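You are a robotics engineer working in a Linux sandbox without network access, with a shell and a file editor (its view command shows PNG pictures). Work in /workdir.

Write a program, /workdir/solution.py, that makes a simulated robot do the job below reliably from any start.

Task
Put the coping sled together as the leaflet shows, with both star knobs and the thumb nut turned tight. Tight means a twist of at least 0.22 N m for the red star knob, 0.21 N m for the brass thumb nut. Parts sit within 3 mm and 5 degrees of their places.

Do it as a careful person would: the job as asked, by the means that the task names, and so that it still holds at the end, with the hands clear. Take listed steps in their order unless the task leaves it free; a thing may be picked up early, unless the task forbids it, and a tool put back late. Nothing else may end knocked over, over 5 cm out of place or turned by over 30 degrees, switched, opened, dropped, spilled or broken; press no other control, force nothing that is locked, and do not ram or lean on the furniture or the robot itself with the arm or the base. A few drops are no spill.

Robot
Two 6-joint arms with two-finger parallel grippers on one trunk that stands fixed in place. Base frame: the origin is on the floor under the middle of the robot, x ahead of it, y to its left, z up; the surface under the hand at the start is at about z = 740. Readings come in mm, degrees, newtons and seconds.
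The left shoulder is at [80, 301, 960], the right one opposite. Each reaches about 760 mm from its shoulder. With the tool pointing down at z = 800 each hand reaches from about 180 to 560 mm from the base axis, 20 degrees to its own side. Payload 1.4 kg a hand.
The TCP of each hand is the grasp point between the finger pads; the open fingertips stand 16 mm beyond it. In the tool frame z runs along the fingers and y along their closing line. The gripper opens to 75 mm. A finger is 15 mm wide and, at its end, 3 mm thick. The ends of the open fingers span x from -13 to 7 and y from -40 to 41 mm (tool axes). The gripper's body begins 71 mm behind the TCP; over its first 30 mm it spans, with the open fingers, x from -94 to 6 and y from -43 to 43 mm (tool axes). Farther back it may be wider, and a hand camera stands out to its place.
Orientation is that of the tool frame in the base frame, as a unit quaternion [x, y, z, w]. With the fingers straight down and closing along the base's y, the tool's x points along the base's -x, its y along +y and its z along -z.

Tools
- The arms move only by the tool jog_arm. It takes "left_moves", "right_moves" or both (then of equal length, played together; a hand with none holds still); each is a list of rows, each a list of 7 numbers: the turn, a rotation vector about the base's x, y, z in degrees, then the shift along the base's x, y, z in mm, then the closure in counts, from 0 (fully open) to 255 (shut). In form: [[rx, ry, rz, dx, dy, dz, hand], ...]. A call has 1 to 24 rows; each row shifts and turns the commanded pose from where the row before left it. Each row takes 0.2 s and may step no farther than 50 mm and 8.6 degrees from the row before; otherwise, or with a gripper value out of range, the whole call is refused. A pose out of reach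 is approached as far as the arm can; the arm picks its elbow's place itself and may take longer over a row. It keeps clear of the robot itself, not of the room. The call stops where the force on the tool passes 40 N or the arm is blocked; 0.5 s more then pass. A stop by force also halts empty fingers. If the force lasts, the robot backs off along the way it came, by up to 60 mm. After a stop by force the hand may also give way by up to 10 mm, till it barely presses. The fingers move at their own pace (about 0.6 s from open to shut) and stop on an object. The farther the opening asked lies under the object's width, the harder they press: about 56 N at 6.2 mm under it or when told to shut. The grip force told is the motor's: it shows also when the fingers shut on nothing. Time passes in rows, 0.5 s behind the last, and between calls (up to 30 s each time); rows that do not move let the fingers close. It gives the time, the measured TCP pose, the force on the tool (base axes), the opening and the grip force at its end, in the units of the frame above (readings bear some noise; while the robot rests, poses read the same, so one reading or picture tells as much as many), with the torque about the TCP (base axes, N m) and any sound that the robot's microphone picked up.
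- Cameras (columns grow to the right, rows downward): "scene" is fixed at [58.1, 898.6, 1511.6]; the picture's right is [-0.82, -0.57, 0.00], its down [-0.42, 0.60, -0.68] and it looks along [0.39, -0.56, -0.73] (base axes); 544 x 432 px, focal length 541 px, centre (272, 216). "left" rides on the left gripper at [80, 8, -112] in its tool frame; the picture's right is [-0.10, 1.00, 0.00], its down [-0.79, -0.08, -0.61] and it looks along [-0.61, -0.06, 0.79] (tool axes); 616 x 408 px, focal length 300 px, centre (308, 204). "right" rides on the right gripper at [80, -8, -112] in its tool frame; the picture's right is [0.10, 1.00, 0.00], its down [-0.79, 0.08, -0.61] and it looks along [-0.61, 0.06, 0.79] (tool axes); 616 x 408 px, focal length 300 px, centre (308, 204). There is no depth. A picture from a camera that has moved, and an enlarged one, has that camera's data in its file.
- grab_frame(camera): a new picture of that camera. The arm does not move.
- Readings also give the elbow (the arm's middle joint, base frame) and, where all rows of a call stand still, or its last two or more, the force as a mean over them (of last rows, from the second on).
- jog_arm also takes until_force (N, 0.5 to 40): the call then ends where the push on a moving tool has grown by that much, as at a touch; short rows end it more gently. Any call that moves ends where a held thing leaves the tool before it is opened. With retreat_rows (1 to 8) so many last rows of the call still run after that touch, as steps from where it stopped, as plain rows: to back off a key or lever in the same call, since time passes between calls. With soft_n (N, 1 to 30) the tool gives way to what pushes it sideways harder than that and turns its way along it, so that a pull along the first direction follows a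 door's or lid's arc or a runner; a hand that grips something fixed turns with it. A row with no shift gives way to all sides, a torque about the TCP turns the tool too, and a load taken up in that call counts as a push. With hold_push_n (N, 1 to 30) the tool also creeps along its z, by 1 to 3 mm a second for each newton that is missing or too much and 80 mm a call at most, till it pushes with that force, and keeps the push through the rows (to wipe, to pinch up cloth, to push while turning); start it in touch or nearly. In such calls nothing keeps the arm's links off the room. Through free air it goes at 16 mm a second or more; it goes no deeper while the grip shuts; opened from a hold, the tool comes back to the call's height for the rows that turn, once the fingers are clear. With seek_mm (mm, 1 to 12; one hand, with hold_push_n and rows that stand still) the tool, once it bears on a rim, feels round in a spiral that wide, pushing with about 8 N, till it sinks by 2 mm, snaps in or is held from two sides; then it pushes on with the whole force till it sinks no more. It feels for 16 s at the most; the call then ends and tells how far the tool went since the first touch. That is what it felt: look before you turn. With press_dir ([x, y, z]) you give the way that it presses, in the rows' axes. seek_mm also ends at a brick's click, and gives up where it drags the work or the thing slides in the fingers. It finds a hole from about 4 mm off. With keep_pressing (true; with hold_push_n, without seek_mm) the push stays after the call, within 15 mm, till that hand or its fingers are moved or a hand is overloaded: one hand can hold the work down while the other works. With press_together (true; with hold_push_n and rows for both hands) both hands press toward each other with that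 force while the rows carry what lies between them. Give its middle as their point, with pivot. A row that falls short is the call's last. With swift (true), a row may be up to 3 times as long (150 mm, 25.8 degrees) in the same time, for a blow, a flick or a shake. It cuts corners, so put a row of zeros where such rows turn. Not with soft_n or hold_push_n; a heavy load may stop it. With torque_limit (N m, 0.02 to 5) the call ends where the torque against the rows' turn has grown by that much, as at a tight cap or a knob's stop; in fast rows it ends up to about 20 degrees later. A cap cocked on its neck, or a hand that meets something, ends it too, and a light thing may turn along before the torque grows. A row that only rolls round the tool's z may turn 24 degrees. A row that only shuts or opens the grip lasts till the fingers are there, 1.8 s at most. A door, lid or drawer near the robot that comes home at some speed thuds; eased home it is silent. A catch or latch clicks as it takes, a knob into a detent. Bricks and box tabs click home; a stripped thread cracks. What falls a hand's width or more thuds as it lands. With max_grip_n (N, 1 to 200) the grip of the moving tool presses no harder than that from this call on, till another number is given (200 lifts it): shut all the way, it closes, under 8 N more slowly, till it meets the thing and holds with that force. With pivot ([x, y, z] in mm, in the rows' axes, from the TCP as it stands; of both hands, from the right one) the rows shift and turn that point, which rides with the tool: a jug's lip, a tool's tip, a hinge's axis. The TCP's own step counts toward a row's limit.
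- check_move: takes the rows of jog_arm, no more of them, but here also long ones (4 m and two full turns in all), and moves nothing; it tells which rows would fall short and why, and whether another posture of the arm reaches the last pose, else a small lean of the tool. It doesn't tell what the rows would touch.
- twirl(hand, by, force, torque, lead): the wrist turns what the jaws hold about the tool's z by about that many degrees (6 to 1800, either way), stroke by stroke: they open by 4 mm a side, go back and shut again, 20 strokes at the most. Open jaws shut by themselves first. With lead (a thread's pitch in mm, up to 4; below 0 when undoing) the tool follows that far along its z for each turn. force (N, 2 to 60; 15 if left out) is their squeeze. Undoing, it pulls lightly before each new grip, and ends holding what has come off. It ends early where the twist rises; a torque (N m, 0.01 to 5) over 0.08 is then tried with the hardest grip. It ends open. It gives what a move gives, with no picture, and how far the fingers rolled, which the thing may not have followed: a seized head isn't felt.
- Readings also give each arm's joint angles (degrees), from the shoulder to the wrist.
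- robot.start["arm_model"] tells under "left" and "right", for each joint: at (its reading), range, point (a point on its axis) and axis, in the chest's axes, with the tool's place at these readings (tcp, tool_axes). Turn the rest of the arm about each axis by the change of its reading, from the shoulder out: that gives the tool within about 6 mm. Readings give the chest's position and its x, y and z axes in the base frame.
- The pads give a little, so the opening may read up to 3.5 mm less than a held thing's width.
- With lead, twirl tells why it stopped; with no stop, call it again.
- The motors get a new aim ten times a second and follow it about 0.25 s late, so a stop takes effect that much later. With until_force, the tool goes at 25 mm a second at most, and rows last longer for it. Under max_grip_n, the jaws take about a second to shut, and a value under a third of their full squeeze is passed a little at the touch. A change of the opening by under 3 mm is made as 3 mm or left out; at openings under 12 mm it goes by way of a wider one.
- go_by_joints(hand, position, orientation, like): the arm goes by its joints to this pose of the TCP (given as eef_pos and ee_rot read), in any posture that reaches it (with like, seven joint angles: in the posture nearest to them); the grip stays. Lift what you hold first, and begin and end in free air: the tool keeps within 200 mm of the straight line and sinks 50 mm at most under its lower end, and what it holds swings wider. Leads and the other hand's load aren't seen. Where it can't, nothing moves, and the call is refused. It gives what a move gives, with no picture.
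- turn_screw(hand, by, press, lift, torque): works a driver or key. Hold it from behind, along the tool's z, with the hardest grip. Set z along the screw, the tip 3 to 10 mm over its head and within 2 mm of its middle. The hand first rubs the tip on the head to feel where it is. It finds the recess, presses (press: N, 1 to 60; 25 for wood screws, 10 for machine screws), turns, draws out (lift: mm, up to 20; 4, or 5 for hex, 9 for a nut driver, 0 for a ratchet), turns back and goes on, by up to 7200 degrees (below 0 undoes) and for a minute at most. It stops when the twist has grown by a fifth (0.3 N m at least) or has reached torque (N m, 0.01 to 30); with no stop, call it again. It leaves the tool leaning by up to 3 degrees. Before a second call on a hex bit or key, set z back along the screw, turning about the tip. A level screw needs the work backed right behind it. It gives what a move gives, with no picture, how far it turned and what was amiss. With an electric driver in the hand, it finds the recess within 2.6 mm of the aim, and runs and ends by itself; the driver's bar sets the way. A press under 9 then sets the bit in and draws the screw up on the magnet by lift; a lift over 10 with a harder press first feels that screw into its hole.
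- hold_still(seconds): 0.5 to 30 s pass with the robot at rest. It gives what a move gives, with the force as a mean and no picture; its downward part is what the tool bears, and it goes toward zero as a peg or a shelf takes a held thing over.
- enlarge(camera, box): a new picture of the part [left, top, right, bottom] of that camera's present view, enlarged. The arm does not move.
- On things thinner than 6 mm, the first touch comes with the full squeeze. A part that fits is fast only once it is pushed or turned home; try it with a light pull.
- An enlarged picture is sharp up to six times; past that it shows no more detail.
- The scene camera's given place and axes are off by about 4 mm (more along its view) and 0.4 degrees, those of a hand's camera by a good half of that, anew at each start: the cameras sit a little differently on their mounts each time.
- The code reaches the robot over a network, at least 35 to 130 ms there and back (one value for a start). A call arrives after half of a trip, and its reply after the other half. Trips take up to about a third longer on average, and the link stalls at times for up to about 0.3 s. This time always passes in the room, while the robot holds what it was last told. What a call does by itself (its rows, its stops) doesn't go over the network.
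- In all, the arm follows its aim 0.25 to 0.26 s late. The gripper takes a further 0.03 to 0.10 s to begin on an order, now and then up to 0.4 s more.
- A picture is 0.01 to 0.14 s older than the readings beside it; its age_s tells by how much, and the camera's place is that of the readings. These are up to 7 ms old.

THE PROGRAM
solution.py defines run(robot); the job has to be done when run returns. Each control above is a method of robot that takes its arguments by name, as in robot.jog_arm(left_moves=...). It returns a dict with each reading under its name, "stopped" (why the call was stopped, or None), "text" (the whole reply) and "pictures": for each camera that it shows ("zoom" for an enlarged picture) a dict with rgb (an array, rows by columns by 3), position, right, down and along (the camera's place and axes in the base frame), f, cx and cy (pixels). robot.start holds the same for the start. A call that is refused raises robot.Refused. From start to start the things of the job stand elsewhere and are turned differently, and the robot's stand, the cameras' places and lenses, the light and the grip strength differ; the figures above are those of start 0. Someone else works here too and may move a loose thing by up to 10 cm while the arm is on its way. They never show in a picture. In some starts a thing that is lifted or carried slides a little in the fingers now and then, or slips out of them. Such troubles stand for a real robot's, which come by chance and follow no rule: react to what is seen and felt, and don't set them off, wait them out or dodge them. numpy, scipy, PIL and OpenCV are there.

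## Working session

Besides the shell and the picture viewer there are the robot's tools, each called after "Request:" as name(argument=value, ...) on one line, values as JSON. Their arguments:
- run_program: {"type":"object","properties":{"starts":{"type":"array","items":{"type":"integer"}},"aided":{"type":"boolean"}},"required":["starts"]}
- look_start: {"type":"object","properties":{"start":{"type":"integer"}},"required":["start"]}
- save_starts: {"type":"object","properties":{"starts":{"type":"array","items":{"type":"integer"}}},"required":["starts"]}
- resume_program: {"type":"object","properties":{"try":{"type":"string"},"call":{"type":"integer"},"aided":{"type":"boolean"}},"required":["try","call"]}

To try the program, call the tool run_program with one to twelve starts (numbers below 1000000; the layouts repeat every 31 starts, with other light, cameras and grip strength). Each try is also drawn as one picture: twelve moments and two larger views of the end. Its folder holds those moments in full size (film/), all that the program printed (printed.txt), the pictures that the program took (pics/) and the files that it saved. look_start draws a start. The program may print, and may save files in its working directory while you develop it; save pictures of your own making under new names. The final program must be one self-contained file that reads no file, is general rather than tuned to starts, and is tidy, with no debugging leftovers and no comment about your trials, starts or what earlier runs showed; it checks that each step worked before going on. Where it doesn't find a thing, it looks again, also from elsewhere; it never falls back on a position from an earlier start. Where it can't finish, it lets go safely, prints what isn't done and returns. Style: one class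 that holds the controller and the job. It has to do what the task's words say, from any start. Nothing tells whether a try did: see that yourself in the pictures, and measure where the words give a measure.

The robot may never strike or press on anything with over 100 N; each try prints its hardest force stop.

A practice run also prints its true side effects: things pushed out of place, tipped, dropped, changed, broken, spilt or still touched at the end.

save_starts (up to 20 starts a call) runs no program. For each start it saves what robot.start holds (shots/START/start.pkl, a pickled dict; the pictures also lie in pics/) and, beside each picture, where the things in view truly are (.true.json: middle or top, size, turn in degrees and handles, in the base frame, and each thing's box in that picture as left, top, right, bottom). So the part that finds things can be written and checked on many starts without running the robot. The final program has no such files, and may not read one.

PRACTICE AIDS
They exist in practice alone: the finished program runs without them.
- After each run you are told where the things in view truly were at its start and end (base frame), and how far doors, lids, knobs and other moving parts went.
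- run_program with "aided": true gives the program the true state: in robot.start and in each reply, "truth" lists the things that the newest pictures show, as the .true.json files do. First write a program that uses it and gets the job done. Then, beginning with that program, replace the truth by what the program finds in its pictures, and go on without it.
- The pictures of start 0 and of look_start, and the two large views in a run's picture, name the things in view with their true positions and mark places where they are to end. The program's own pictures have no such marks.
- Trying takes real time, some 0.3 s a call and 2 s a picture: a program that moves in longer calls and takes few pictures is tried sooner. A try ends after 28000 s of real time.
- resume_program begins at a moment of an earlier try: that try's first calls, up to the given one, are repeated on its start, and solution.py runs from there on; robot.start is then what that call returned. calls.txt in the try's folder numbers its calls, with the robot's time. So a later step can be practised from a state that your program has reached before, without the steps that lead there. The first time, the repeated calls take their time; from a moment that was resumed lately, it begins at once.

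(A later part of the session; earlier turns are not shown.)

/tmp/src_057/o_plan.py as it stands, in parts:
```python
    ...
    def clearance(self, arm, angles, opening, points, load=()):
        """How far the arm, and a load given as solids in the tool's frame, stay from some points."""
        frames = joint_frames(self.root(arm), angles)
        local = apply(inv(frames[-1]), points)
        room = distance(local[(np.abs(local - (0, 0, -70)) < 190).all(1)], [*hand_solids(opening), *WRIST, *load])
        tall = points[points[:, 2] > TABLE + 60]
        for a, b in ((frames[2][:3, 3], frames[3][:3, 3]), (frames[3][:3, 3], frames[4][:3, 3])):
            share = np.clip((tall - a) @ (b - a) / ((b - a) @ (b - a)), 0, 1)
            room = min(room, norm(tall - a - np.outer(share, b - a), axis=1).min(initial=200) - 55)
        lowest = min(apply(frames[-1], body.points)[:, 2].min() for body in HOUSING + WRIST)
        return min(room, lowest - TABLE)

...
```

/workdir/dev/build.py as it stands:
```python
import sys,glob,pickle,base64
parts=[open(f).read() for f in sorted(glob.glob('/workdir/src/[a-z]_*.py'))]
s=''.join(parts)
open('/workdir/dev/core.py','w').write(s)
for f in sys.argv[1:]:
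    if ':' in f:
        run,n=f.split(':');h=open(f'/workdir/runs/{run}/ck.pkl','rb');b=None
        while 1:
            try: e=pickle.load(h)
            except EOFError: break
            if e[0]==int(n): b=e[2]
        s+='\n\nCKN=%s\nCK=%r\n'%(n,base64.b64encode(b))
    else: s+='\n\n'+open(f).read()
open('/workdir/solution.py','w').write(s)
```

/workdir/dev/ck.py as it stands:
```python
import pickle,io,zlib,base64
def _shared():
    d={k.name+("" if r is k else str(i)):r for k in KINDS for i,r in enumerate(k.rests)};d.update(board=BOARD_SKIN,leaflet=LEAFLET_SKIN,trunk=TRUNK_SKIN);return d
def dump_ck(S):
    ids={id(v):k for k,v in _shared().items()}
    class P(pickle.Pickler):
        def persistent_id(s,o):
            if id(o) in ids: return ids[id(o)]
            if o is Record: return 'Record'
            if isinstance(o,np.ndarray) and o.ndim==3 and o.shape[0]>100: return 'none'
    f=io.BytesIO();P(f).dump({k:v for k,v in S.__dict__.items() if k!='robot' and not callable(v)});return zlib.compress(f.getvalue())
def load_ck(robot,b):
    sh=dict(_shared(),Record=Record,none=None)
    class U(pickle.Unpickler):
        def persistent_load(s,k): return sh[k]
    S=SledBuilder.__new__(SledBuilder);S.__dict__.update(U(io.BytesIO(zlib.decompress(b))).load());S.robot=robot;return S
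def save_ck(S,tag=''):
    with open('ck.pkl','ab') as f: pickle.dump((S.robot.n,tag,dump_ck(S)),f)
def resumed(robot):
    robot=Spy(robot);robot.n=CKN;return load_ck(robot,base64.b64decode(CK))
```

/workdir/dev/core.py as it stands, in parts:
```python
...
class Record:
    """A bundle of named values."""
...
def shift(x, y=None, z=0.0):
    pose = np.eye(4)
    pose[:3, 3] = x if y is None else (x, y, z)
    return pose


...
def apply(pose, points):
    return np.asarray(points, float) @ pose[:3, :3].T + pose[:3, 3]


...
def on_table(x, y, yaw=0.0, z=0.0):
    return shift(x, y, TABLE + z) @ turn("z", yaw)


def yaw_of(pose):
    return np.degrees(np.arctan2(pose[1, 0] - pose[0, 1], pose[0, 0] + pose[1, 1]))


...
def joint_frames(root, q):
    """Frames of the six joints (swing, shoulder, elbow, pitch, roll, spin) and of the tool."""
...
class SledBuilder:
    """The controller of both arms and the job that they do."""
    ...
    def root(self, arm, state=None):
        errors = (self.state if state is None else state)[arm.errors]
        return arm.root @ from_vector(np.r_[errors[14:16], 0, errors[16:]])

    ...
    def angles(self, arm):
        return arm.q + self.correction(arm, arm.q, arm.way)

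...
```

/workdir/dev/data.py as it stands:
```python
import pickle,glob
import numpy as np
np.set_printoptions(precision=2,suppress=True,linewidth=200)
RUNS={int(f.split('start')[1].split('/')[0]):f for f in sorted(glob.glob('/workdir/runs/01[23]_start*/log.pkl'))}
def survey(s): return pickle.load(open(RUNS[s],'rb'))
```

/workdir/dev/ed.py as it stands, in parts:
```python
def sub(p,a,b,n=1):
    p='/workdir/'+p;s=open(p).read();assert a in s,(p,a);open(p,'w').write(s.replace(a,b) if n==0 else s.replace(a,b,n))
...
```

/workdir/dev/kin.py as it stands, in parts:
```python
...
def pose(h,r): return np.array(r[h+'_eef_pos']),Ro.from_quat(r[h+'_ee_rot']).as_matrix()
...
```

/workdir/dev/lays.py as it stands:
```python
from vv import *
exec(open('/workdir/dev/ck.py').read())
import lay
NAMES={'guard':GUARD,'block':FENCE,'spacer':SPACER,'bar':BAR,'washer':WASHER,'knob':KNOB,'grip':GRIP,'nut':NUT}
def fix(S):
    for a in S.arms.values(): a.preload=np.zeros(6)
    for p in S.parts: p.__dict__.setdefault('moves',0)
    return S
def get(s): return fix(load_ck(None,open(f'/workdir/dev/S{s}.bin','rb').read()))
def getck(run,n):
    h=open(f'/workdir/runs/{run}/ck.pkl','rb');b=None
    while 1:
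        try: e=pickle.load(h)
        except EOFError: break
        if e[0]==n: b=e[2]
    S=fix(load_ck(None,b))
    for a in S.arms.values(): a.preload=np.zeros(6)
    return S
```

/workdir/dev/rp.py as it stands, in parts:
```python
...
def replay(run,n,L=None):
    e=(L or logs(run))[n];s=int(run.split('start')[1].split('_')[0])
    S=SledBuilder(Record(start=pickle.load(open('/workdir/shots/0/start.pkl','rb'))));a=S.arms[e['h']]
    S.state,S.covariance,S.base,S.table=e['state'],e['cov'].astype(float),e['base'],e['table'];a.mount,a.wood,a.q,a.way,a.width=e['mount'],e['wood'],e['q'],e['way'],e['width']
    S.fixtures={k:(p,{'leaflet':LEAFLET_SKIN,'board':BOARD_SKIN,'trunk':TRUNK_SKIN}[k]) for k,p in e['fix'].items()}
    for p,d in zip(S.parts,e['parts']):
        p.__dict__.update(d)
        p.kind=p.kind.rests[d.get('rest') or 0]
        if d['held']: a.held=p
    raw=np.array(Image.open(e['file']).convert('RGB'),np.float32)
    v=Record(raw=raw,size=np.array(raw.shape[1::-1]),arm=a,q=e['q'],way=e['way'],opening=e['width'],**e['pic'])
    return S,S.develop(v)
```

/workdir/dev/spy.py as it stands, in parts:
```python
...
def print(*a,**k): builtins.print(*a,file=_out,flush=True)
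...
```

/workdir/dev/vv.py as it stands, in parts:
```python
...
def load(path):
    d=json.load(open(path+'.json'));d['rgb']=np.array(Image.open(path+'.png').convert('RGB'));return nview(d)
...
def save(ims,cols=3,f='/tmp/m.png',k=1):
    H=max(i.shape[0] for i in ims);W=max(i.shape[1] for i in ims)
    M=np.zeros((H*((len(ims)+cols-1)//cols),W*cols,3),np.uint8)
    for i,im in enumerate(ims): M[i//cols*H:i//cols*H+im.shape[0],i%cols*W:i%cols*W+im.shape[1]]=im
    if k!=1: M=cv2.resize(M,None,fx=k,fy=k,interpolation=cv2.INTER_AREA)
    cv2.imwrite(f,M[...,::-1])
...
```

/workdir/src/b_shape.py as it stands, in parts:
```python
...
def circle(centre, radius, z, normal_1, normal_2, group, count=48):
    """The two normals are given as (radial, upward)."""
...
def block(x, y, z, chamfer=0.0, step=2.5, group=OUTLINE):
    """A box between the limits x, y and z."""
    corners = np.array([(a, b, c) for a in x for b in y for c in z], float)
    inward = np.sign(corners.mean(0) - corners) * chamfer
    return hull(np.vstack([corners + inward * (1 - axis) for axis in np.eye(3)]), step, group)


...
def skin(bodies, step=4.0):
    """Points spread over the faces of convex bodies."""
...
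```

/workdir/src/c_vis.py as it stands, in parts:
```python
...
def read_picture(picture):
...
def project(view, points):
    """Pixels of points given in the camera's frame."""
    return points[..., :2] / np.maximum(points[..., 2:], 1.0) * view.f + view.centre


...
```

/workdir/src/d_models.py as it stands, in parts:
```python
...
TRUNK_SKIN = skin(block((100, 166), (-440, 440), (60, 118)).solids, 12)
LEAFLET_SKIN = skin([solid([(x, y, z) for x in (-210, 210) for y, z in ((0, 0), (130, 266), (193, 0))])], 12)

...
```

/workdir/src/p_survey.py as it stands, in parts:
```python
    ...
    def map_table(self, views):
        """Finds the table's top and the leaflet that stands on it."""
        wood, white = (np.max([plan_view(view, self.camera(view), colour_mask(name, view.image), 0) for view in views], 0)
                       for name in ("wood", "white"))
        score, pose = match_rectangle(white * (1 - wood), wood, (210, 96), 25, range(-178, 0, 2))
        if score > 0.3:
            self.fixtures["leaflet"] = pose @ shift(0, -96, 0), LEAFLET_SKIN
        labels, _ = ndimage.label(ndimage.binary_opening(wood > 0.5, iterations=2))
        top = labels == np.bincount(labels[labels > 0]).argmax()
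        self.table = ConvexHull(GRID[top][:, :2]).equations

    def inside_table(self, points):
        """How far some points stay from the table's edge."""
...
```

```bash
cd /workdir; cat src/s_screw.py; cat dev/trace.py dev/t22.py dev/t26.py; cat dev/spy.py
```

```text
    # ------------------------------------------------------------ screwing

    def hold_on(self, way, height, yaw):
        """The tool's pose on a threaded part at a height over its seat, with the hand at a yaw of the room."""
        return shift(apply(self.base_pose() @ way.seat, (0, 0, height))) @ grasp_on(way.kind, yaw, way.tilt)

    def can_turn(self, way, yaw, points):
        """Whether the hand can hold a part at a yaw, with the elbow bent enough not to shove the base."""
        low, high = self.hold_on(way, -2, yaw), self.hold_on(way, 20, yaw)
        return (self.effort(way.arm, low, high, way.kind.width + 18, points, 6) < np.inf
                and self.solve(way.arm, high)[2] > BENT + 13)

    def plan_strokes(self, part, seat):
        """The arm, the tilt and the range of yaw that turn a part in the fewest strokes, or None."""
        points, ways = self.obstacles([part]), []
        points = points[points[:, 2] > TABLE + seat[2, 3] + 1]
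        for arm, tilt in product(self.arms.values(), TILTS):
            way = Record(arm=arm, tilt=tilt, kind=part.kind, seat=seat, place=self.base_pose() @ seat)
            free = [self.can_turn(way, yaw, points) for yaw in range(0, 360, 6)]
            for (run,) in ndimage.find_objects(ndimage.label(free * 2)[0]):
                sweep, middle = (run.stop - run.start - 1) * 6, (run.start + run.stop - 1) * 3
                if sweep >= 54:
                    ways.append(Record(**vars(way), cost=720 / (sweep - 18) + TILTS[tilt] + arm.parked,
                                       start=middle + sweep / 2, middle=middle, end=middle - sweep / 2))
        return min(ways, key=lambda way: way.cost, default=None)

    def hand_yaw(self, way):
        return way.middle + wrap(yaw_of(self.tool(way.arm) @ inv(self.hold_on(way, 0, way.middle))))

    def orbit(self, way, height, yaw, **options):
        """Takes the hand round a stud to a yaw, and to its hold on a part at a height."""
        arm, start = way.arm, self.hand_yaw(way)
        level = self.tool(arm)[2, 3] - self.hold_on(way, 0, start)[2, 3]
        poses = [self.hold_on(way, level + (height - level) * min(4 * share, 1), start + (yaw - start) * share)
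                 for share in np.linspace(0, 1, int(abs(yaw - start) / 8) + 2)[1:]]
        path = [inverse(self.root(arm), pose) for pose in poses]
        return all(q is not None for q in path) and self.drive(arm, path, hold=2, **options)

    def twist(self, way, bearing):
        """The likeliest torque about the stud, from how far the joints trail their commands beyond their friction."""
        arm = way.arm
        rates = self.levers(arm, apply(self.base_pose() @ way.seat, (0, 0, 10)))
        motion = np.linalg.solve(rates, (0, 0, -1, 0, 0, 0))
        sliding = np.sign(motion) * (np.abs(motion) > 0.08)
        torques = STIFFNESS * (arm.command - arm.q - self.trail(arm, arm.q, sliding, bearing))
        doubts = STIFFNESS * np.where(sliding, (0.3, 0.9, 0.7, 0.4, 0.4, 0.15), arm.friction[:, 1])
        loads = rates.T * np.r_[0.2, 0.2, 1, np.degrees([2.5, 2.5, 4]) / 1000]
        return -loads[:, 2] @ np.linalg.solve(loads @ loads.T + np.diag(doubts ** 2), torques)

    def stroke(self, way, height, yaw):
        """Turns a gripped part on from a yaw; tells whether the twist has risen to tight.

        Near the seat the steps get ever smaller, and the hand bears down so that the base does not turn along.
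        """
        twists, step, bearing, tight = [0.0], 5, BEARING * (height < NEAR_SEAT), False
        while yaw > way.end and not tight:
            step = min(step, yaw - way.end)
            yaw, height = yaw - step, height - step * PITCH / 360
            guard = {"torque_limit": 0.35} if step > 20 else {}
            if not self.orbit(way, height - 3 * (not bearing), yaw, free=False, bearing=bearing, **guard):
                yaw, step = min(self.hand_yaw(way), yaw + step - 1), 5
                continue
            twists.append(self.twist(way, bearing))
            tight = np.mean(twists[-2:]) > TIGHT or min(twists[-6:]) > 0.85 * TIGHT
            step = 4 if max(twists[-2:]) > 0.5 * TIGHT else np.clip(16 * height, 14, 72)
        if bearing:
            self.drive(way.arm, [self.angles(way.arm)], free=False)
        return tight

    def screw_down(self, part, seat):
        """Turns a part that sits on its thread, stroke by stroke; tells whether it got tight."""
        way, height, turned, opening, yaw = None, 7.0, 0.0, part.kind.width + 18, self.state[2]
        while turned < 14 * 360:
            if way is None:
                way = self.plan_strokes(part, seat)
                if way is None:
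                    return False
                way.arm.closure = closure_for(opening)
                if not self.travel(way.arm, self.solve(way.arm, self.hold_on(way, height + 13, way.middle))):
                    return False
            miss = self.inspect(way.arm, part, seat, [height], 2 if turned else 4)
            if miss is None:
                self.rise(way.arm, 30)
                way, miss, turned = None, self.review(part, seat), turned + 360
                if miss is None:
                    return False
                height, yaw = miss[5], self.state[2]
                continue
            # A base that is held down turns along only under much more than the twist that is asked.
            tight = height < NEAR_SEAT and wrap(yaw - self.state[2]) > 6
            height, yaw = miss[5], self.state[2]
            if not tight:
                lobe = yaw_of(self.base_pose() @ seat) + miss[2] + 90
                start = way.start - 5 - (way.start - 5 - lobe) % 36 * (part.kind is KNOB)
                self.orbit(way, height, start + 5)
                self.orbit(way, height, start)  # going the stroke's way with open fingers shows the joints' own friction
                self.fingers(way.arm, 0)
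                risen = self.stroke(way, height, start)
                sweep = start - self.hand_yaw(way)
                self.fingers(way.arm, opening)
                self.doubt_base(1.5, 2)
                # Late in a stroke the hand may be off the axis, which feels like a twist: a new grip has to confirm it.
                tight, turned = risen and sweep < 60, turned + max(sweep, 90)
            if tight:
                self.rise(way.arm, 30)
                if self.measure_base([self.look(way.arm)], anywhere=True) is None:
                    self.search_base()
                return True
            if apart(way.place, self.base_pose() @ seat) > 6:  # the base creeps under the strokes
                self.rise(way.arm, 20)
                way = None
        return False
import time,os
def _wrap(name,fmt):
    f=getattr(SledBuilder,name)
    def g(S,*a,**k):
        t=time.process_time();r=f(S,*a,**k)
        try: m=fmt(S,r,*a,**k)
        except Exception as e: m='fmt error %r'%e
        if m is not None: print('[%d %.0fs] %s %s'%(S.robot.n,S.robot.clock,name,m))
        return r
    setattr(SledBuilder,name,g)
LASTFIT=[None]
_fit=fit
def fit(shape,colour,views,prior,spread,blockers=(),reach=6.0,start=None,riders=()):
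    r=_fit(shape,colour,views,prior,spread,blockers,reach,start,riders);r.d=to_vector(inv(prior)@r.pose);LASTFIT[0]=r
    if DRAW and shape is BASE: paint(views[-1],shape,r.pose,blockers,'base',riders)
    return r
_fp=fit_part
def fit_part(kind,view,prior,spread,blockers,reach):
    global DRAW
    d=DRAW;DRAW=0;r=_fp(kind,view,prior,spread,blockers,reach);DRAW=d;r.d=to_vector(inv(prior)@r.pose);LASTFIT[0]=r
    if spread[2,2]!=64: paint(view,kind.shape,r.pose,blockers,kind.name.split()[-1])
    return r
DRAW=1
_look=SledBuilder.look
def look(S,*a,**k):
    v=_look(S,*a,**k);v.n=S.robot.n;return v
SledBuilder.look=look
def _f():
    r=LASTFIT[0];return 'sh %.2f/%.2f n %d d %s'%(r.share,r.ends,r.count,r.d.round(1))
LOG=[]
def look(S,arm,*a,**k):
    v=_look(S,arm,*a,**k);v.n=S.robot.n
    LOG.append(dict(n=v.n,h=arm.name,q=v.q.copy(),way=v.way.copy(),width=v.opening,state=S.state.copy(),cov=S.covariance.astype(np.float32),mount=arm.mount,wood=arm.wood,base=S.base,table=S.table,
        fix={k:f[0] for k,f in S.fixtures.items()},parts=[dict(pose=p.pose,mounted=p.mounted,seat=p.seat,in_camera=p.in_camera,held=p is arm.held,rest=p.kind.upright.rests.index(p.kind)) for p in S.parts],
        pic=dict(f=v.f,centre=v.centre,pose=v.pose)))
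    with open('views.pkl','ab') as f: pickle.dump(LOG.pop(),f)
    return v
SledBuilder.look=look

def paint(v,shape,pose,blockers,tag,riders=()):
    im=v.raw.astype(np.uint8).copy()
    for sh,po,me in [(shape,pose,0)]+[(p.kind.shape,pose@p.seat,p) for p in riders if p.kind.span]:
        P,N,G=contour(sh,po,list(blockers)+[b for p in riders if p is not me for b in moved(p.kind.shape.solids,pose@p.seat)])
        for u,g in zip(project(v,apply(po,P)),G):
            if abs(u).max()<1e4: cv2.circle(im,(int((u[0]-.5)*16),int((u[1]-.5)*16)),16,[(0,255,0),(0,255,255),(255,255,0),(255,0,255),(0,0,255)][g],-1,cv2.LINE_AA,4)
    cv2.imwrite('f%04d_%s.jpg'%(v.n,tag),im[...,::-1])
_wrap('measure_loose',lambda S,r,*a:_f())
_wrap('measure_held',lambda S,r,arm,*a,**k:'%s w %.1f %s'%(r,arm.width,_f()))
_wrap('misfit',lambda S,r,arm,goal:'z%.0f %s | %s'%(goal[2,3],None if r[1] is None else r[1].round(1),_f()))
_wrap('lower',lambda S,r,arm,s:'%s %.1f'%(r,S.height_over(arm,s)))
_wrap('enter',lambda S,r,*a:r)
_wrap('sink',lambda S,r,arm,s,h,b=0:'to %.0f b%.0f got %.1f %s'%(h,b,r,to_vector(inv(S.base_pose()@s)@nearest_twin(arm.held.kind,S.held_pose(arm),S.base_pose()@s,True))[[0,1,3,4]].round(1)))
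_wrap('wiggle',lambda S,r,*a:'')
_wrap('aim',lambda S,r,*a:r)
_wrap('check_seat',lambda S,r,*a:'%s %s'%(r,_f()))
_wrap('inspect',lambda S,r,*a:'%s %s'%(None if r is None else r.round(1),_f()))
_wrap('plan_strokes',lambda S,r,*a:r and (r.arm.name,r.tilt,r.start,r.end,round(r.cost,1)))
_tw=[]
def _t(S,r,way,b):
    a=way.arm;_tw.append('%.2f/%.0f'%(r,S.hand_yaw(way)))
_wrap('twist',_t)
def _st(S,r,way,h,y):
    m='%s h %.1f from %.0f to %.0f w %.1f: %s'%(r,h,y,S.hand_yaw(way),way.arm.width,' '.join(_tw));_tw.clear();return m
_wrap('stroke',_st)
_wrap('screw_down',lambda S,r,*a:r)
_wrap('take',lambda S,r,*a:r)
_wrap('thread_on',lambda S,r,*a:r)
_mount=SledBuilder.mount
def mount(S,kind,seat):
    save_ck(S,kind.name.split()[-1]);r=_mount(S,kind,seat);print('[%d %.0fs] mount %s %s'%(S.robot.n,S.robot.clock,kind.name,r));return r
SledBuilder.mount=mount
def _w(w): return '%s %s t%d%s c%.1f%s'%(w.part.kind.name.split()[-1],w.hand[0],getattr(w,'tilt',99),'k%d'%w.skew if getattr(w,'skew',0) else '',w.cost,'' if w.seated else ' relay')
_carry=SledBuilder.carry
def carry(S,way,*a):
    print('[%d %.0fs] choose %s'%(S.robot.n,S.robot.clock,_w(way)))
    print('True [',way.part.pose[:3,3].round(),round(yaw_of(way.part.pose)),'h',getattr(way,'heading',None),'to',way.target[:3,3].round(),round(yaw_of(way.target)))
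    return _carry(S,way,*a)
SledBuilder.carry=carry
_wrap('choose',lambda S,r,k,s:None if r else 'NONE '+k.name)
_wrap('search',lambda S,r,p:'%s %s'%(p.kind.name,r and p.pose[:3,3].round()))
_wrap('search_base',lambda S,r:'%s %s'%(r,S.state[:3].round(1)))
_wrap('review',lambda S,r,*a:str(r))
_wrap('put_by',lambda S,r,*a:'')
_wrap('set_down',lambda S,r,*a:None if r else 'False')
_wrap('slide_base',lambda S,r,g:'%s %s wanted %s %.0f'%(r,S.state[:3].round(1),g[:2,3].round(),yaw_of(g)))
def _ps(S,r):
    save_ck(S,'slide');return '%s %d parts'%(gap(S.base_pose(),r.goal)[2:5].round(),len(r.parts))
_wrap('plan_slide',_ps)
_wrap('look_round',lambda S,r,*a:'%s %s %s'%(r,S.state[:3].round(),' '.join(p.kind.name for p in S.parts if p.pose is None)))
_wrap('route',lambda S,r,*a:None if r else 'None')
_rf=SledBuilder.reach_for
def reach_for(S,arm,part,grasp):
    n=S.robot.n;r=_rf(S,arm,part,grasp)
    print('[%d %.0fs] reach_for %s calls %d miss %s'%(S.robot.n,S.robot.clock,r,S.robot.n-n,(inv(S.tool(arm))@part.pose@grasp)[:3,3].round(1) if r else ''));return r
SledBuilder.reach_for=reach_for
import traceback
def _loud(name):
    f=getattr(SledBuilder,name)
    def g(S):
        try: return f(S)
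        except Exception: say(traceback.format_exc());raise
    setattr(SledBuilder,name,g)
_loud('assemble');_loud('withdraw')
def run(robot):
    if 'CK' in globals():
        S=resumed(robot);S.read(S.robot.hold_still(seconds=.5));S.steps=STEPS[sum(p.mounted for p in S.parts):]
        for arm in S.arms.values(): S.take_over(arm)
        while S.steps and S.mount(*S.steps[0]): S.steps.pop(0)
        S.withdraw()
    else:
        S=SledBuilder(Spy(robot));S.build()
    say('mounted',sum(p.mounted for p in S.parts),'left',len(S.steps),'cpu',round(_time.process_time()))
# practice set-up: lays parts down tipped over, then takes pictures of them
_rel=releases
def lay(S,part,pick_tilt,rot,fall=0):
    pts=S.obstacles([part]);op=S.pick_options(part,pts)
    if not op: say('no options',part.kind.name);return
    key=min(op,key=lambda k:op[k][0]+abs(k[1]-pick_tilt)/2);c,h,k=op[key]
    way=Record(part=part,hand=key[0],tilt=key[1],heading=h,skew=k);arm=S.arms[key[0]]
    if not S.take(way) and not arm.held: say('take failed',part.kind.name);return
    def rel(kind,hold):
        hand=np.vstack([b.points for b in hand_solids(kind.width)+WRIST]);W=[]
        for t,r in rot:
            tool=turn('x',r)@tool_pose((0,0,0),0,t);pose=tool@hold;st=-apply(pose,kind.skin)[:,2].min()
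            z=max(st+fall,(6.0*(norm(hand,axis=1)>45)-apply(tool,hand)[:,2]).max())
            W.append(Record(cost=len(W)*3,tool=shift(*-pose[:2,3],z)@tool))
        return W
    globals()['releases']=rel;tool=S.plan_release(arm);globals()['releases']=_rel
    pose=tool@arm.mount@part.in_camera
    S.travel(arm,S.solve(arm,shift(0,0,35)@tool));S.move(arm,tool,.2,free=False);S.let_go(arm)
    say(part.kind.name,'t',key[1],'lean %.0f'%lean_of(pose),pose[:3,3].round(),'call',S.robot.n)
    part.pose=on_table(*pose[:2,3])
def shoot(S,part):
    p=part.pose[:3,3].copy()
    for v in S.views_of(p,260):
        S.look(v.arm,apply(inv(S.camera(v)),p+ring(part.kind.radius+15,10,8)),12);say('  shot',part.kind.name,S.robot.n-1,S.robot.n)
def run(robot):
    S=SledBuilder(Spy(robot))
    for arm in S.arms.values(): S.take_over(arm)
    S.look_round(STATIONS);P=S.parts
    for i,t,rot,fall in ((0,15,[(15,-45),(15,45)],0),(1,15,[(15,62),(15,-62)],8),(3,50,[(-30,0),(-25,0)],0),(8,45,[(-25,0),(-20,0)],0),(9,50,[(-45,0),(-40,0)],25),(10,45,[(-25,0),(-15,0)],0),(11,45,[(-25,0),(-20,0)],0)):
        if i==0: rot=None
        try:
            if rot is None:
                # towards the wall
                op=S.pick_options(P[0],S.obstacles([P[0]]));key=min(op,key=lambda k:op[k][0]+abs(k[1]-t)/2);rot=[(key[1],-45 if op[key][1]==0 else 45)]
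            lay(S,P[i],t,rot,fall)
        except Exception as e:
            import traceback;say(traceback.format_exc())
    save_ck(S,'laid');say('ck',S.robot.n)
    for i in (0,1,3,8,9,10,11): shoot(S,P[i])
    S.withdraw()
import pickle,re,time as _time
TIMES={'t0':_time.time()}
np.set_printoptions(precision=2,suppress=True,linewidth=200)
class Spy:
    def __init__(s,r): s.r=r;s.start=r.start;s.Refused=r.Refused;s.last=None;s.n=0;s.T={};s.clock=0;s.note(r.start)
    def note(s,r):
        for t in r.get('truth') or []: s.T[(t['name'],tuple(t['centre']))]=t
    def __getattr__(s,n):
        f=getattr(s.r,n)
        def g(**k):
            t0=_time.time();s.last=f(**k);TIMES[n]=TIMES.get(n,0)+_time.time()-t0;s.n+=1;s.note(s.last);s.clock=s.last.get('clock',s.clock)
            if n not in('grab_frame','enlarge'):
                t=' / '.join(l for l in s.last['text'].split('\n') if l.strip() and not re.match(r'(left_|right_|chest|clock|truth|left joints|right joints)',l))
                if t: print('   #%d %s: %s'%(s.n,n,t[:300]))
            return s.last
        return g
import builtins,sys
_out=open('log.txt','w')
def print(*a,**k): builtins.print(*a,file=_out,flush=True)
def say(*a): builtins.print(*a);print(*a)
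```

```bash
cd /workdir; python3 -c "
import json
for s in (0,3,7):
  d=json.load(open(f'shots/{s}/pics/000_scene.true.json'));print([(t['name'],t.get('centre',t.get('top')),t.get('size'),t.get('yaw')) for t in (d if isinstance(d,list) else d['things']) if not any(w in t['name'] for w in ('knob','washer','spacer','fence','nut','grip','guard','bar'))])"; cat dev/p2.py; cat > /tmp/tb.py <<'E'
from p2 import *
import glob
best={}
for d in sorted(glob.glob('/workdir/runs/04[35]_*')+glob.glob('/workdir/runs/051_*')):
    best[int(d.split('start')[1])%31]=d.split('/')[-1]
for k in sorted(best):
    n=pickle.load(open(f'/workdir/runs/{best[k]}/ck.pkl','rb'))[0]
    S=getck(best[k],n)
    cells=GRID.reshape(-1,3);ins=(cells[:,:2]@S.table[:,:2].T+S.table[:,2]).max(1)<=0.1;c=cells[ins]
    L=S.fixtures.get('leaflet')
    ys=[c[abs(c[:,0]-x)<3][:,1].max() if (abs(c[:,0]-x)<3).any() else 0 for x in (250,350,450,550,650)]
    print(k,'x',c[:,0].min(),c[:,0].max(),'y',c[:,1].min(),'left edge',ys,'leaflet',L and (L[0][:2,3].round(),round(yaw_of(L[0]))),'max part y',max(round(p.pose[1,3]) for p in S.parts if p.pose is not None))
E
dev/py /tmp/tb.py
```

```text
[('green sled base', [435.0, 268.0, 787.0], [250.0, 150.0, 94.0], -92.0), ('leaflet', [665.0, 239.0, 873.0], [420.0, 193.0, 265.0], -88.0), ('peg board', [414.0, -7.0, 751.0], [110.0, 44.0, 23.0], -86.0)]
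[('green sled base', [453.0, 33.0, 787.0], [250.0, 150.0, 94.0], 83.0), ('peg board', [406.0, -220.0, 751.0], [110.0, 44.0, 23.0], -96.0), ('leaflet', [657.0, 2.0, 873.0], [420.0, 193.0, 265.0], -91.0)]
[('green sled base', [457.0, 202.0, 787.0], [250.0, 150.0, 94.0], -93.0), ('peg board', [465.0, -33.0, 751.0], [110.0, 44.0, 23.0], -107.0), ('red rosette', [215.0, -710.0, 753.0], [55.0, 55.0, 26.0], 180.0), ('leaflet', [688.0, 200.0, 873.0], [420.0, 193.0, 265.0], -88.0)]
"""virtual executor: plans only. usage: p2.py half [seed]"""
from lays import *
import sys
def virtual(S):
    out=[]
    def carry(way,seat=None):
        out.append('%s:%s%d%s%s:%.0f'%(way.part.kind.name.split()[-1][:2],way.hand[0],way.tilt,'k%d'%way.skew if way.skew else '','' if way.seated else '*',way.cost))
        way.part.moves+=1;way.part.pose=way.target;way.part.level=0;return True
    def slide(goal):
        d=gap(S.base_pose(),goal);out.append('SLIDE(%.0f,%.0f,%.0f)'%(d[3],d[4],d[2]));S.state[:3]=*goal[:2,3],yaw_of(goal);return True
    def check(part,seat): part.mounted=True;part.seat=seat;return True
    def screw(part,seat):
        k=S.plan_strokes(part,seat);out[-1]+='(%s)'%(k and '%s%d/%d'%(k.arm.name[0],k.tilt,k.start-k.end));return k is not None
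    S.carry,S.slide_base,S.check_seat,S.screw_down,S.look_round=carry,slide,check,screw,lambda *a:0
    S.failed=[];S.arrange();out.append('|')
    for kind,seat in STEPS:
        if not S.mount(kind,seat):
            p=next(p for p in S.parts if p.kind is kind and not p.mounted)
            out.append('FAIL-%s@%s'%(kind.name.split()[-1],p.pose is not None and (p.pose[:2,3].round(),S.spans(p.pose[:3,3]).min().round())));check(p,seat);p.pose=np.eye(4)
    return ' '.join(out)
def shake(S,seed):
    R=np.random.default_rng(seed)
    for p in S.parts:
        if p.kind is WASHER: continue
        for _ in range(30):
            q=shift(*R.uniform(-80,80,2))@p.pose@turn('z',R.uniform(0,360));o=apply(q,p.kind.skin)
            if S.inside_table(o)>10 and S.spans(q[:3,3]).min()<690 and not S.behind_leaflet(q[:3,3]) and cKDTree(S.obstacles([p])[:,:2]).query(o[:,:2])[0].min()>18: p.pose=q;break
if __name__=='__main__':
  for s in sorted(RUNS)[int(sys.argv[1])::2]:
    S=get(s)
    if len(sys.argv)>2: shake(S,int(sys.argv[2])+s)
    t=time.time();b=S.state[:3].round();r=virtual(S);print(s,b,'%.0fs'%(time.time()-t),r,flush=True)
0 x 265.0 810.0 y -295.0 left edge [0, np.float64(765.0), np.float64(770.0), np.float64(775.0), np.float64(770.0)] leaflet (array([579., 242.]), -88) max part y 640
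1 x 260.0 805.0 y -340.0 left edge [0, np.float64(730.0), np.float64(740.0), np.float64(735.0), np.float64(730.0)] leaflet (array([604., 195.]), -90) max part y 558
2 x 365.0 910.0 y -490.0 left edge [0, 0, np.float64(565.0), np.float64(565.0), np.float64(570.0)] leaflet (array([709.,  40.]), -90) max part y 470
3 x 260.0 805.0 y -500.0 left edge [0, np.float64(560.0), np.float64(560.0), np.float64(560.0), np.float64(560.0)] leaflet (array([569.,  -5.]), -90) max part y 460
4 x 310.0 855.0 y -455.0 left edge [0, np.float64(605.0), np.float64(615.0), np.float64(615.0), np.float64(615.0)] leaflet (array([654.,  87.]), -88) max part y 415
5 x 210.0 755.0 y -440.0 left edge [np.float64(610.0), np.float64(615.0), np.float64(620.0), np.float64(625.0), np.float64(615.0)] leaflet (array([554.,  90.]), -90) max part y 499
6 x 360.0 915.0 y -395.0 left edge [0, 0, np.float64(665.0), np.float64(665.0), np.float64(665.0)] leaflet (array([699., 135.]), -90) max part y 496
7 x 255.0 805.0 y -285.0 left edge [0, np.float64(775.0), np.float64(780.0), np.float64(780.0), np.float64(775.0)] leaflet (array([594., 212.]), -88) max part y 584
8 x 255.0 800.0 y -495.0 left edge [0, np.float64(560.0), np.float64(565.0), np.float64(565.0), np.float64(565.0)] leaflet (array([604.,  55.]), -90) max part y 456
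9 x 365.0 920.0 y -445.0 left edge [0, 0, np.float64(615.0), np.float64(615.0), np.float64(615.0)] leaflet (array([695., 155.]), -96) max part y 504
10 x 260.0 805.0 y -545.0 left edge [0, np.float64(515.0), np.float64(515.0), np.float64(515.0), np.float64(515.0)] leaflet (array([609.,  -0.]), -90) max part y 372
11 x 315.0 855.0 y -350.0 left edge [0, np.float64(710.0), np.float64(715.0), np.float64(715.0), np.float64(715.0)] leaflet (array([634., 178.]), -92) max part y 531
12 x 310.0 855.0 y -450.0 left edge [0, np.float64(605.0), np.float64(605.0), np.float64(605.0), np.float64(610.0)] leaflet (array([649.,  30.]), -90) max part y 469
13 x 360.0 905.0 y -490.0 left edge [0, 0, np.float64(565.0), np.float64(565.0), np.float64(565.0)] leaflet (array([704.,  30.]), -90) max part y 444
14 x 310.0 855.0 y -390.0 left edge [0, np.float64(665.0), np.float64(675.0), np.float64(675.0), np.float64(670.0)] leaflet (array([654., 188.]), -92) max part y 509
15 x 260.0 810.0 y -295.0 left edge [0, np.float64(765.0), np.float64(770.0), np.float64(770.0), np.float64(770.0)] leaflet (array([594., 225.]), -90) max part y 630
```

View /workdir/shots/3/pics/000_scene.png

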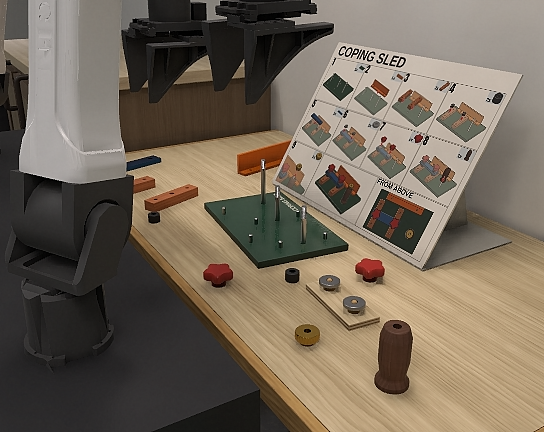

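```bash
cd /workdir; cat > /tmp/wm.py <<'E'
from vv import *
ims=[]
for s in (0,3,1):
    st=pickle.load(open(f'/workdir/shots/{s}/start.pkl','rb'));S=SledBuilder(Record(start=st));v=read_picture(st['pictures']['scene'])
    im=cv2.resize(v.raw.astype(np.uint8),None,fx=2,fy=2,interpolation=cv2.INTER_CUBIC);im=(255*(im/255)**.6).astype(np.uint8)
    for a in S.arms.values():
        F=joint_frames(S.root(a),S.angles(a))
        for d in (0,20,40,60,80,100):
            u=project(v,apply(inv(v.pose)@F[4],(d,0,0)))*2;cv2.circle(im,tuple(int(x) for x in u.clip(-999,3000)),3,(255,0,0),-1)
        for b in WRIST:
            for u in project(v,apply(inv(v.pose)@F[-1],b.points))*2: cv2.circle(im,tuple(int(x) for x in u.clip(-999,3000)),2,(0,255,0),-1)
    ims.append(im)
save(ims,3,k=.6)
E
dev/py /tmp/wm.py
```

```text
(no output)
```

View /tmp/m.png

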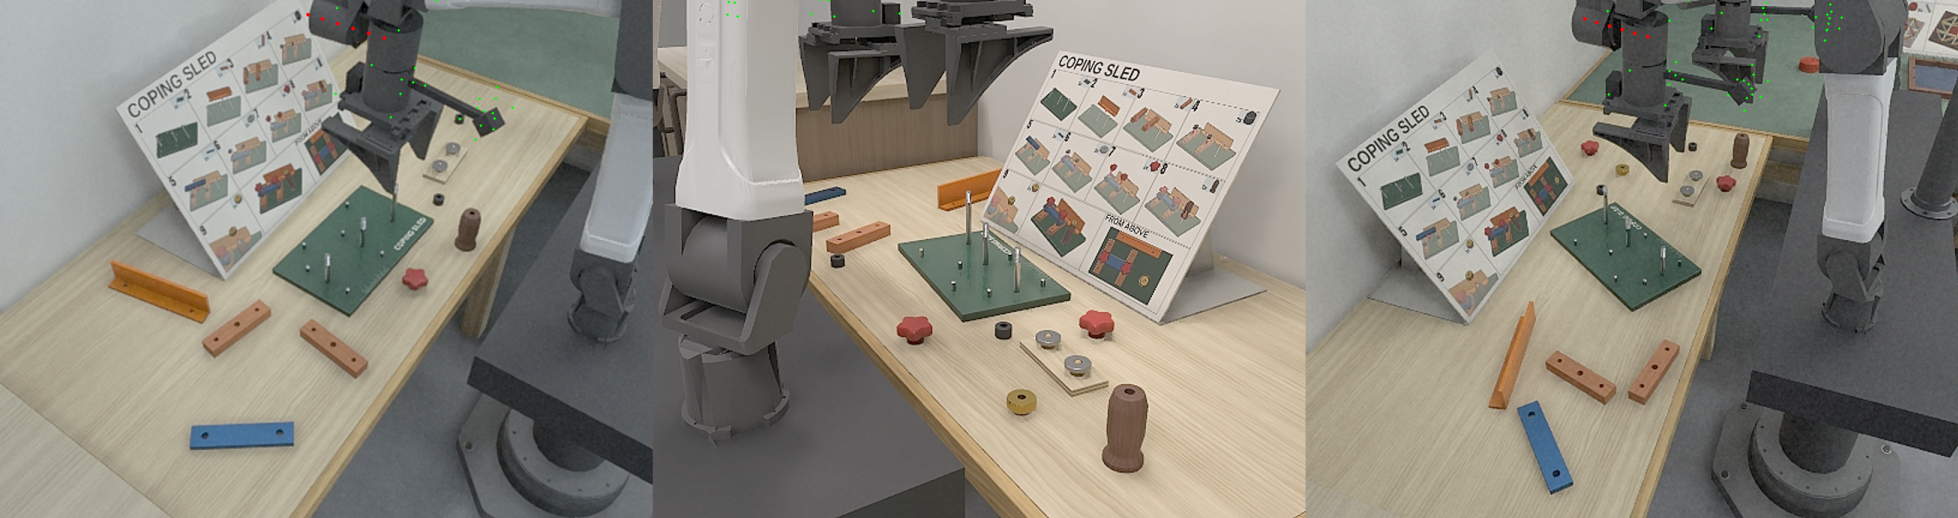

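```bash
cd /workdir; cat dev/ed.py; cat dev/lays.py; cat > /tmp/e.py <<'E'
import sys;sys.path.insert(0,'/workdir/dev')
from ed import *
sub('src/o_plan.py','''        for a, b in ((frames[2][:3, 3], frames[3][:3, 3]), (frames[3][:3, 3], frames[4][:3, 3])):
''','''        bones = [frame[:3, 3] for frame in (*frames[2:5], frames[4] @ shift(35, 0))]
        for a, b in zip(bones, bones[1:]):
''')
sub('src/d_models.py','''LEAFLET_SKIN =''','''COUNTER_SKIN = skin(block((180, 900), (30, 130), (0, 170)).solids, 20)
LEAFLET_SKIN =''')
sub('src/p_survey.py','''"""Finds the table's top and the leaflet that stands on it."""''','''"""Finds the table's top, the leaflet that stands on it and the counter that adjoins its left end."""''')
sub('src/p_survey.py','''        self.table = ConvexHull(GRID[top][:, :2]).equations
''','''        self.table = ConvexHull(GRID[top][:, :2]).equations
        self.fixtures["counter"] = on_table(0, GRID[top][:, 1].max()), COUNTER_SKIN
''')
sub('dev/ck.py','trunk=TRUNK_SKIN)','trunk=TRUNK_SKIN,counter=COUNTER_SKIN)')
sub('dev/ck.py','S.robot=robot;return S','''S.robot=robot
    if 'counter' not in S.fixtures and S.table is not None:
        c=GRID.reshape(-1,3);S.fixtures['counter']=on_table(0,c[(c[:,:2]@S.table[:,:2].T+S.table[:,2]).max(1)<=.1][:,1].max()),COUNTER_SKIN
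    return S''')
sub('dev/rp.py',"'trunk':TRUNK_SKIN}","'trunk':TRUNK_SKIN,'counter':COUNTER_SKIN}")
E
python3 /tmp/e.py && (dev/py dev/p3.py 0 > /tmp/p3_0.txt 2>&1 &) ; sleep 1; echo ok
```

```text
def sub(p,a,b,n=1):
    p='/workdir/'+p;s=open(p).read();assert a in s,(p,a);open(p,'w').write(s.replace(a,b) if n==0 else s.replace(a,b,n))
def cut(p,a,b,new):
    p='/workdir/'+p;s=open(p).read();i=s.index(a);j=s.index(b,i+1) if b else len(s);open(p,'w').write(s[:i]+new+s[j:])
from vv import *
exec(open('/workdir/dev/ck.py').read())
import lay
NAMES={'guard':GUARD,'block':FENCE,'spacer':SPACER,'bar':BAR,'washer':WASHER,'knob':KNOB,'grip':GRIP,'nut':NUT}
def fix(S):
    for a in S.arms.values(): a.preload=np.zeros(6)
    for p in S.parts: p.__dict__.setdefault('moves',0)
    return S
def get(s): return fix(load_ck(None,open(f'/workdir/dev/S{s}.bin','rb').read()))
def getck(run,n):
    h=open(f'/workdir/runs/{run}/ck.pkl','rb');b=None
    while 1:
        try: e=pickle.load(h)
        except EOFError: break
        if e[0]==n: b=e[2]
    S=fix(load_ck(None,b))
    for a in S.arms.values(): a.preload=np.zeros(6)
    return S
ok
```

```bash
cd /workdir; grep -E "shot|lean|ck" runs/059_start0/log.txt runs/059_start3/log.txt | cut -c1-150; cat > /tmp/tr.py <<'E'
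import sys,json,glob
for r in ('059_start0','059_start3'):
    print(r,[f.split('/')[-1] for f in glob.glob(f'/workdir/runs/{r}/*') if not f.endswith('.jpg')])
E
python3 /tmp/tr.py; cat /tmp/p3_0.txt | cut -c1-260
```

```text
runs/059_start0/log.txt:chip guard t 35 lean 45 [410. 580. 751.] call 57
runs/059_start0/log.txt:fence block t 15 lean 62 [570. 540. 760.] call 75
runs/059_start0/log.txt:spacer t 45 lean 75 [ 350. -140.  749.] call 92
runs/059_start0/log.txt:star knob t 45 lean 70 [ 390. -240.  754.] call 107
runs/059_start0/log.txt:Traceback (most recent call last):
runs/059_start0/log.txt:walnut grip t 45 lean 71 [ 470. -200.  756.] call 142
runs/059_start0/log.txt:thumb nut t 50 lean 80 [350. -60. 753.] call 160
runs/059_start0/log.txt:ck 160
runs/059_start0/log.txt:  shot chip guard 165 166
runs/059_start0/log.txt:  shot chip guard 168 169
runs/059_start0/log.txt:  shot chip guard 171 172
runs/059_start0/log.txt:  shot chip guard 175 176
runs/059_start0/log.txt:  shot fence block 178 179
runs/059_start0/log.txt:  shot fence block 181 182
runs/059_start0/log.txt:  shot spacer 185 186
runs/059_start0/log.txt:  shot spacer 188 189
runs/059_start0/log.txt:  shot spacer 193 194
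runs/059_start0/log.txt:  shot spacer 198 199
runs/059_start0/log.txt:  shot star knob 201 202
runs/059_start0/log.txt:  shot star knob 206 207
runs/059_start0/log.txt:  shot star knob 209 210
runs/059_start3/log.txt:chip guard t 15 lean 46 [490. 340. 751.] call 62
runs/059_start3/log.txt:fence block t 15 lean 62 [370. 240. 759.] call 80
runs/059_start3/log.txt:spacer t 50 lean 80 [330. 120. 749.] call 95
runs/059_start3/log.txt:star knob t 45 lean 70 [ 410. -440.  754.] call 113
runs/059_start3/log.txt:   #140 jog_arm: the left forearm leant on something, up to 42 N / hardest press of base, trunk or arm so far: 42 N / stops so
runs/059_start3/log.txt:   #141 go_by_joints: the left forearm leant on something, up to 8 N / hardest press of base, trunk or arm so far: 42 N / stop
runs/059_start3/log.txt:   #142 jog_arm: the left forearm leant on something, up to 5 N / hardest press of base, trunk or arm so far: 42 N / stops so 
runs/059_start3/log.txt:   #143 jog_arm: the left forearm leant on something, up to 43 N / hardest press of base, trunk or arm so far: 43 N / stops so
runs/059_start3/log.txt:   #144 go_by_joints: the left forearm leant on something, up to 10 N / hardest press of base, trunk or arm so far: 43 N / sto
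runs/059_start3/log.txt:   #145 jog_arm: the left forearm leant on something, up to 7 N / hardest press of base, trunk or arm so far: 43 N / stops so 
runs/059_start3/log.txt:   #146 jog_arm: the left forearm leant on something, up to 16 N / hardest press of base, trunk or arm so far: 43 N / stops so
runs/059_start3/log.txt:   #149 jog_arm: the left forearm leant on something, up to 11 N / hardest press of base, trunk or arm so far: 43 N / stops so
runs/059_start3/log.txt:star knob t 50 lean 97 [370. 400. 786.] call 152
runs/059_start3/log.txt:walnut grip t 45 lean 70 [ 370. -460.  756.] call 169
runs/059_start3/log.txt:thumb nut t 45 lean 70 [350. 520. 750.] call 197
runs/059_start3/log.txt:ck 197
runs/059_start3/log.txt:  shot chip guard 199 200
runs/059_start3/log.txt:  shot chip guard 202 203
runs/059_start3/log.txt:  shot chip guard 205 206
runs/059_start3/log.txt:  shot fence block 208 209
runs/059_start3/log.txt:  shot fence block 211 212
runs/059_start3/log.txt:  shot fence block 214 215
runs/059_start3/log.txt:  shot fence block 218 219
runs/059_start3/log.txt:  shot spacer 221 222
runs/059_start3/log.txt:  shot spacer 224 225
runs/059_start3/log.txt:  shot spacer 227 228
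runs/059_start3/log.txt:  shot spacer 232 233
runs/059_start3/log.txt:  shot star knob 235 236
runs/059_start3/log.txt:  shot star knob 238 239
runs/059_start3/log.txt:  shot star knob 241 242
runs/059_start3/log.txt:  shot star knob 246 247
runs/059_start3/log.txt:  shot star knob 249 250
runs/059_start3/log.txt:  shot star knob 252 253
runs/059_start3/log.txt:  shot walnut grip 257 258
runs/059_start3/log.txt:  shot walnut grip 260 261
runs/059_start3/log.txt:  shot walnut grip 263 264
runs/059_start3/log.txt:  shot thumb nut 268 269
runs/059_start3/log.txt:  shot thumb nut 271 272
runs/059_start3/log.txt:  shot thumb nut 274 275
059_start0 ['log.txt', 'film', 'ck.pkl', 'calls.txt', 'views.pkl', 'solution.py', 'printed.txt', 'pics', 'film.png']
059_start3 ['log.txt', 'film', 'ck.pkl', 'calls.txt', 'views.pkl', 'solution.py', 'printed.txt', 'pics', 'film.png']
0 [439. 272. 268.] 40s | gu:l35:11 bl:l15:3 bl:l15:3 sp:l15:3 sp:l35:8 ba:l15:2 wa:l15:3 wa:l15:3 kn:l15:3(l15/210) kn:l15:3(l15/210) gr:l15:3 nu:r50*:26 nu:l15:3(l15/210)
```

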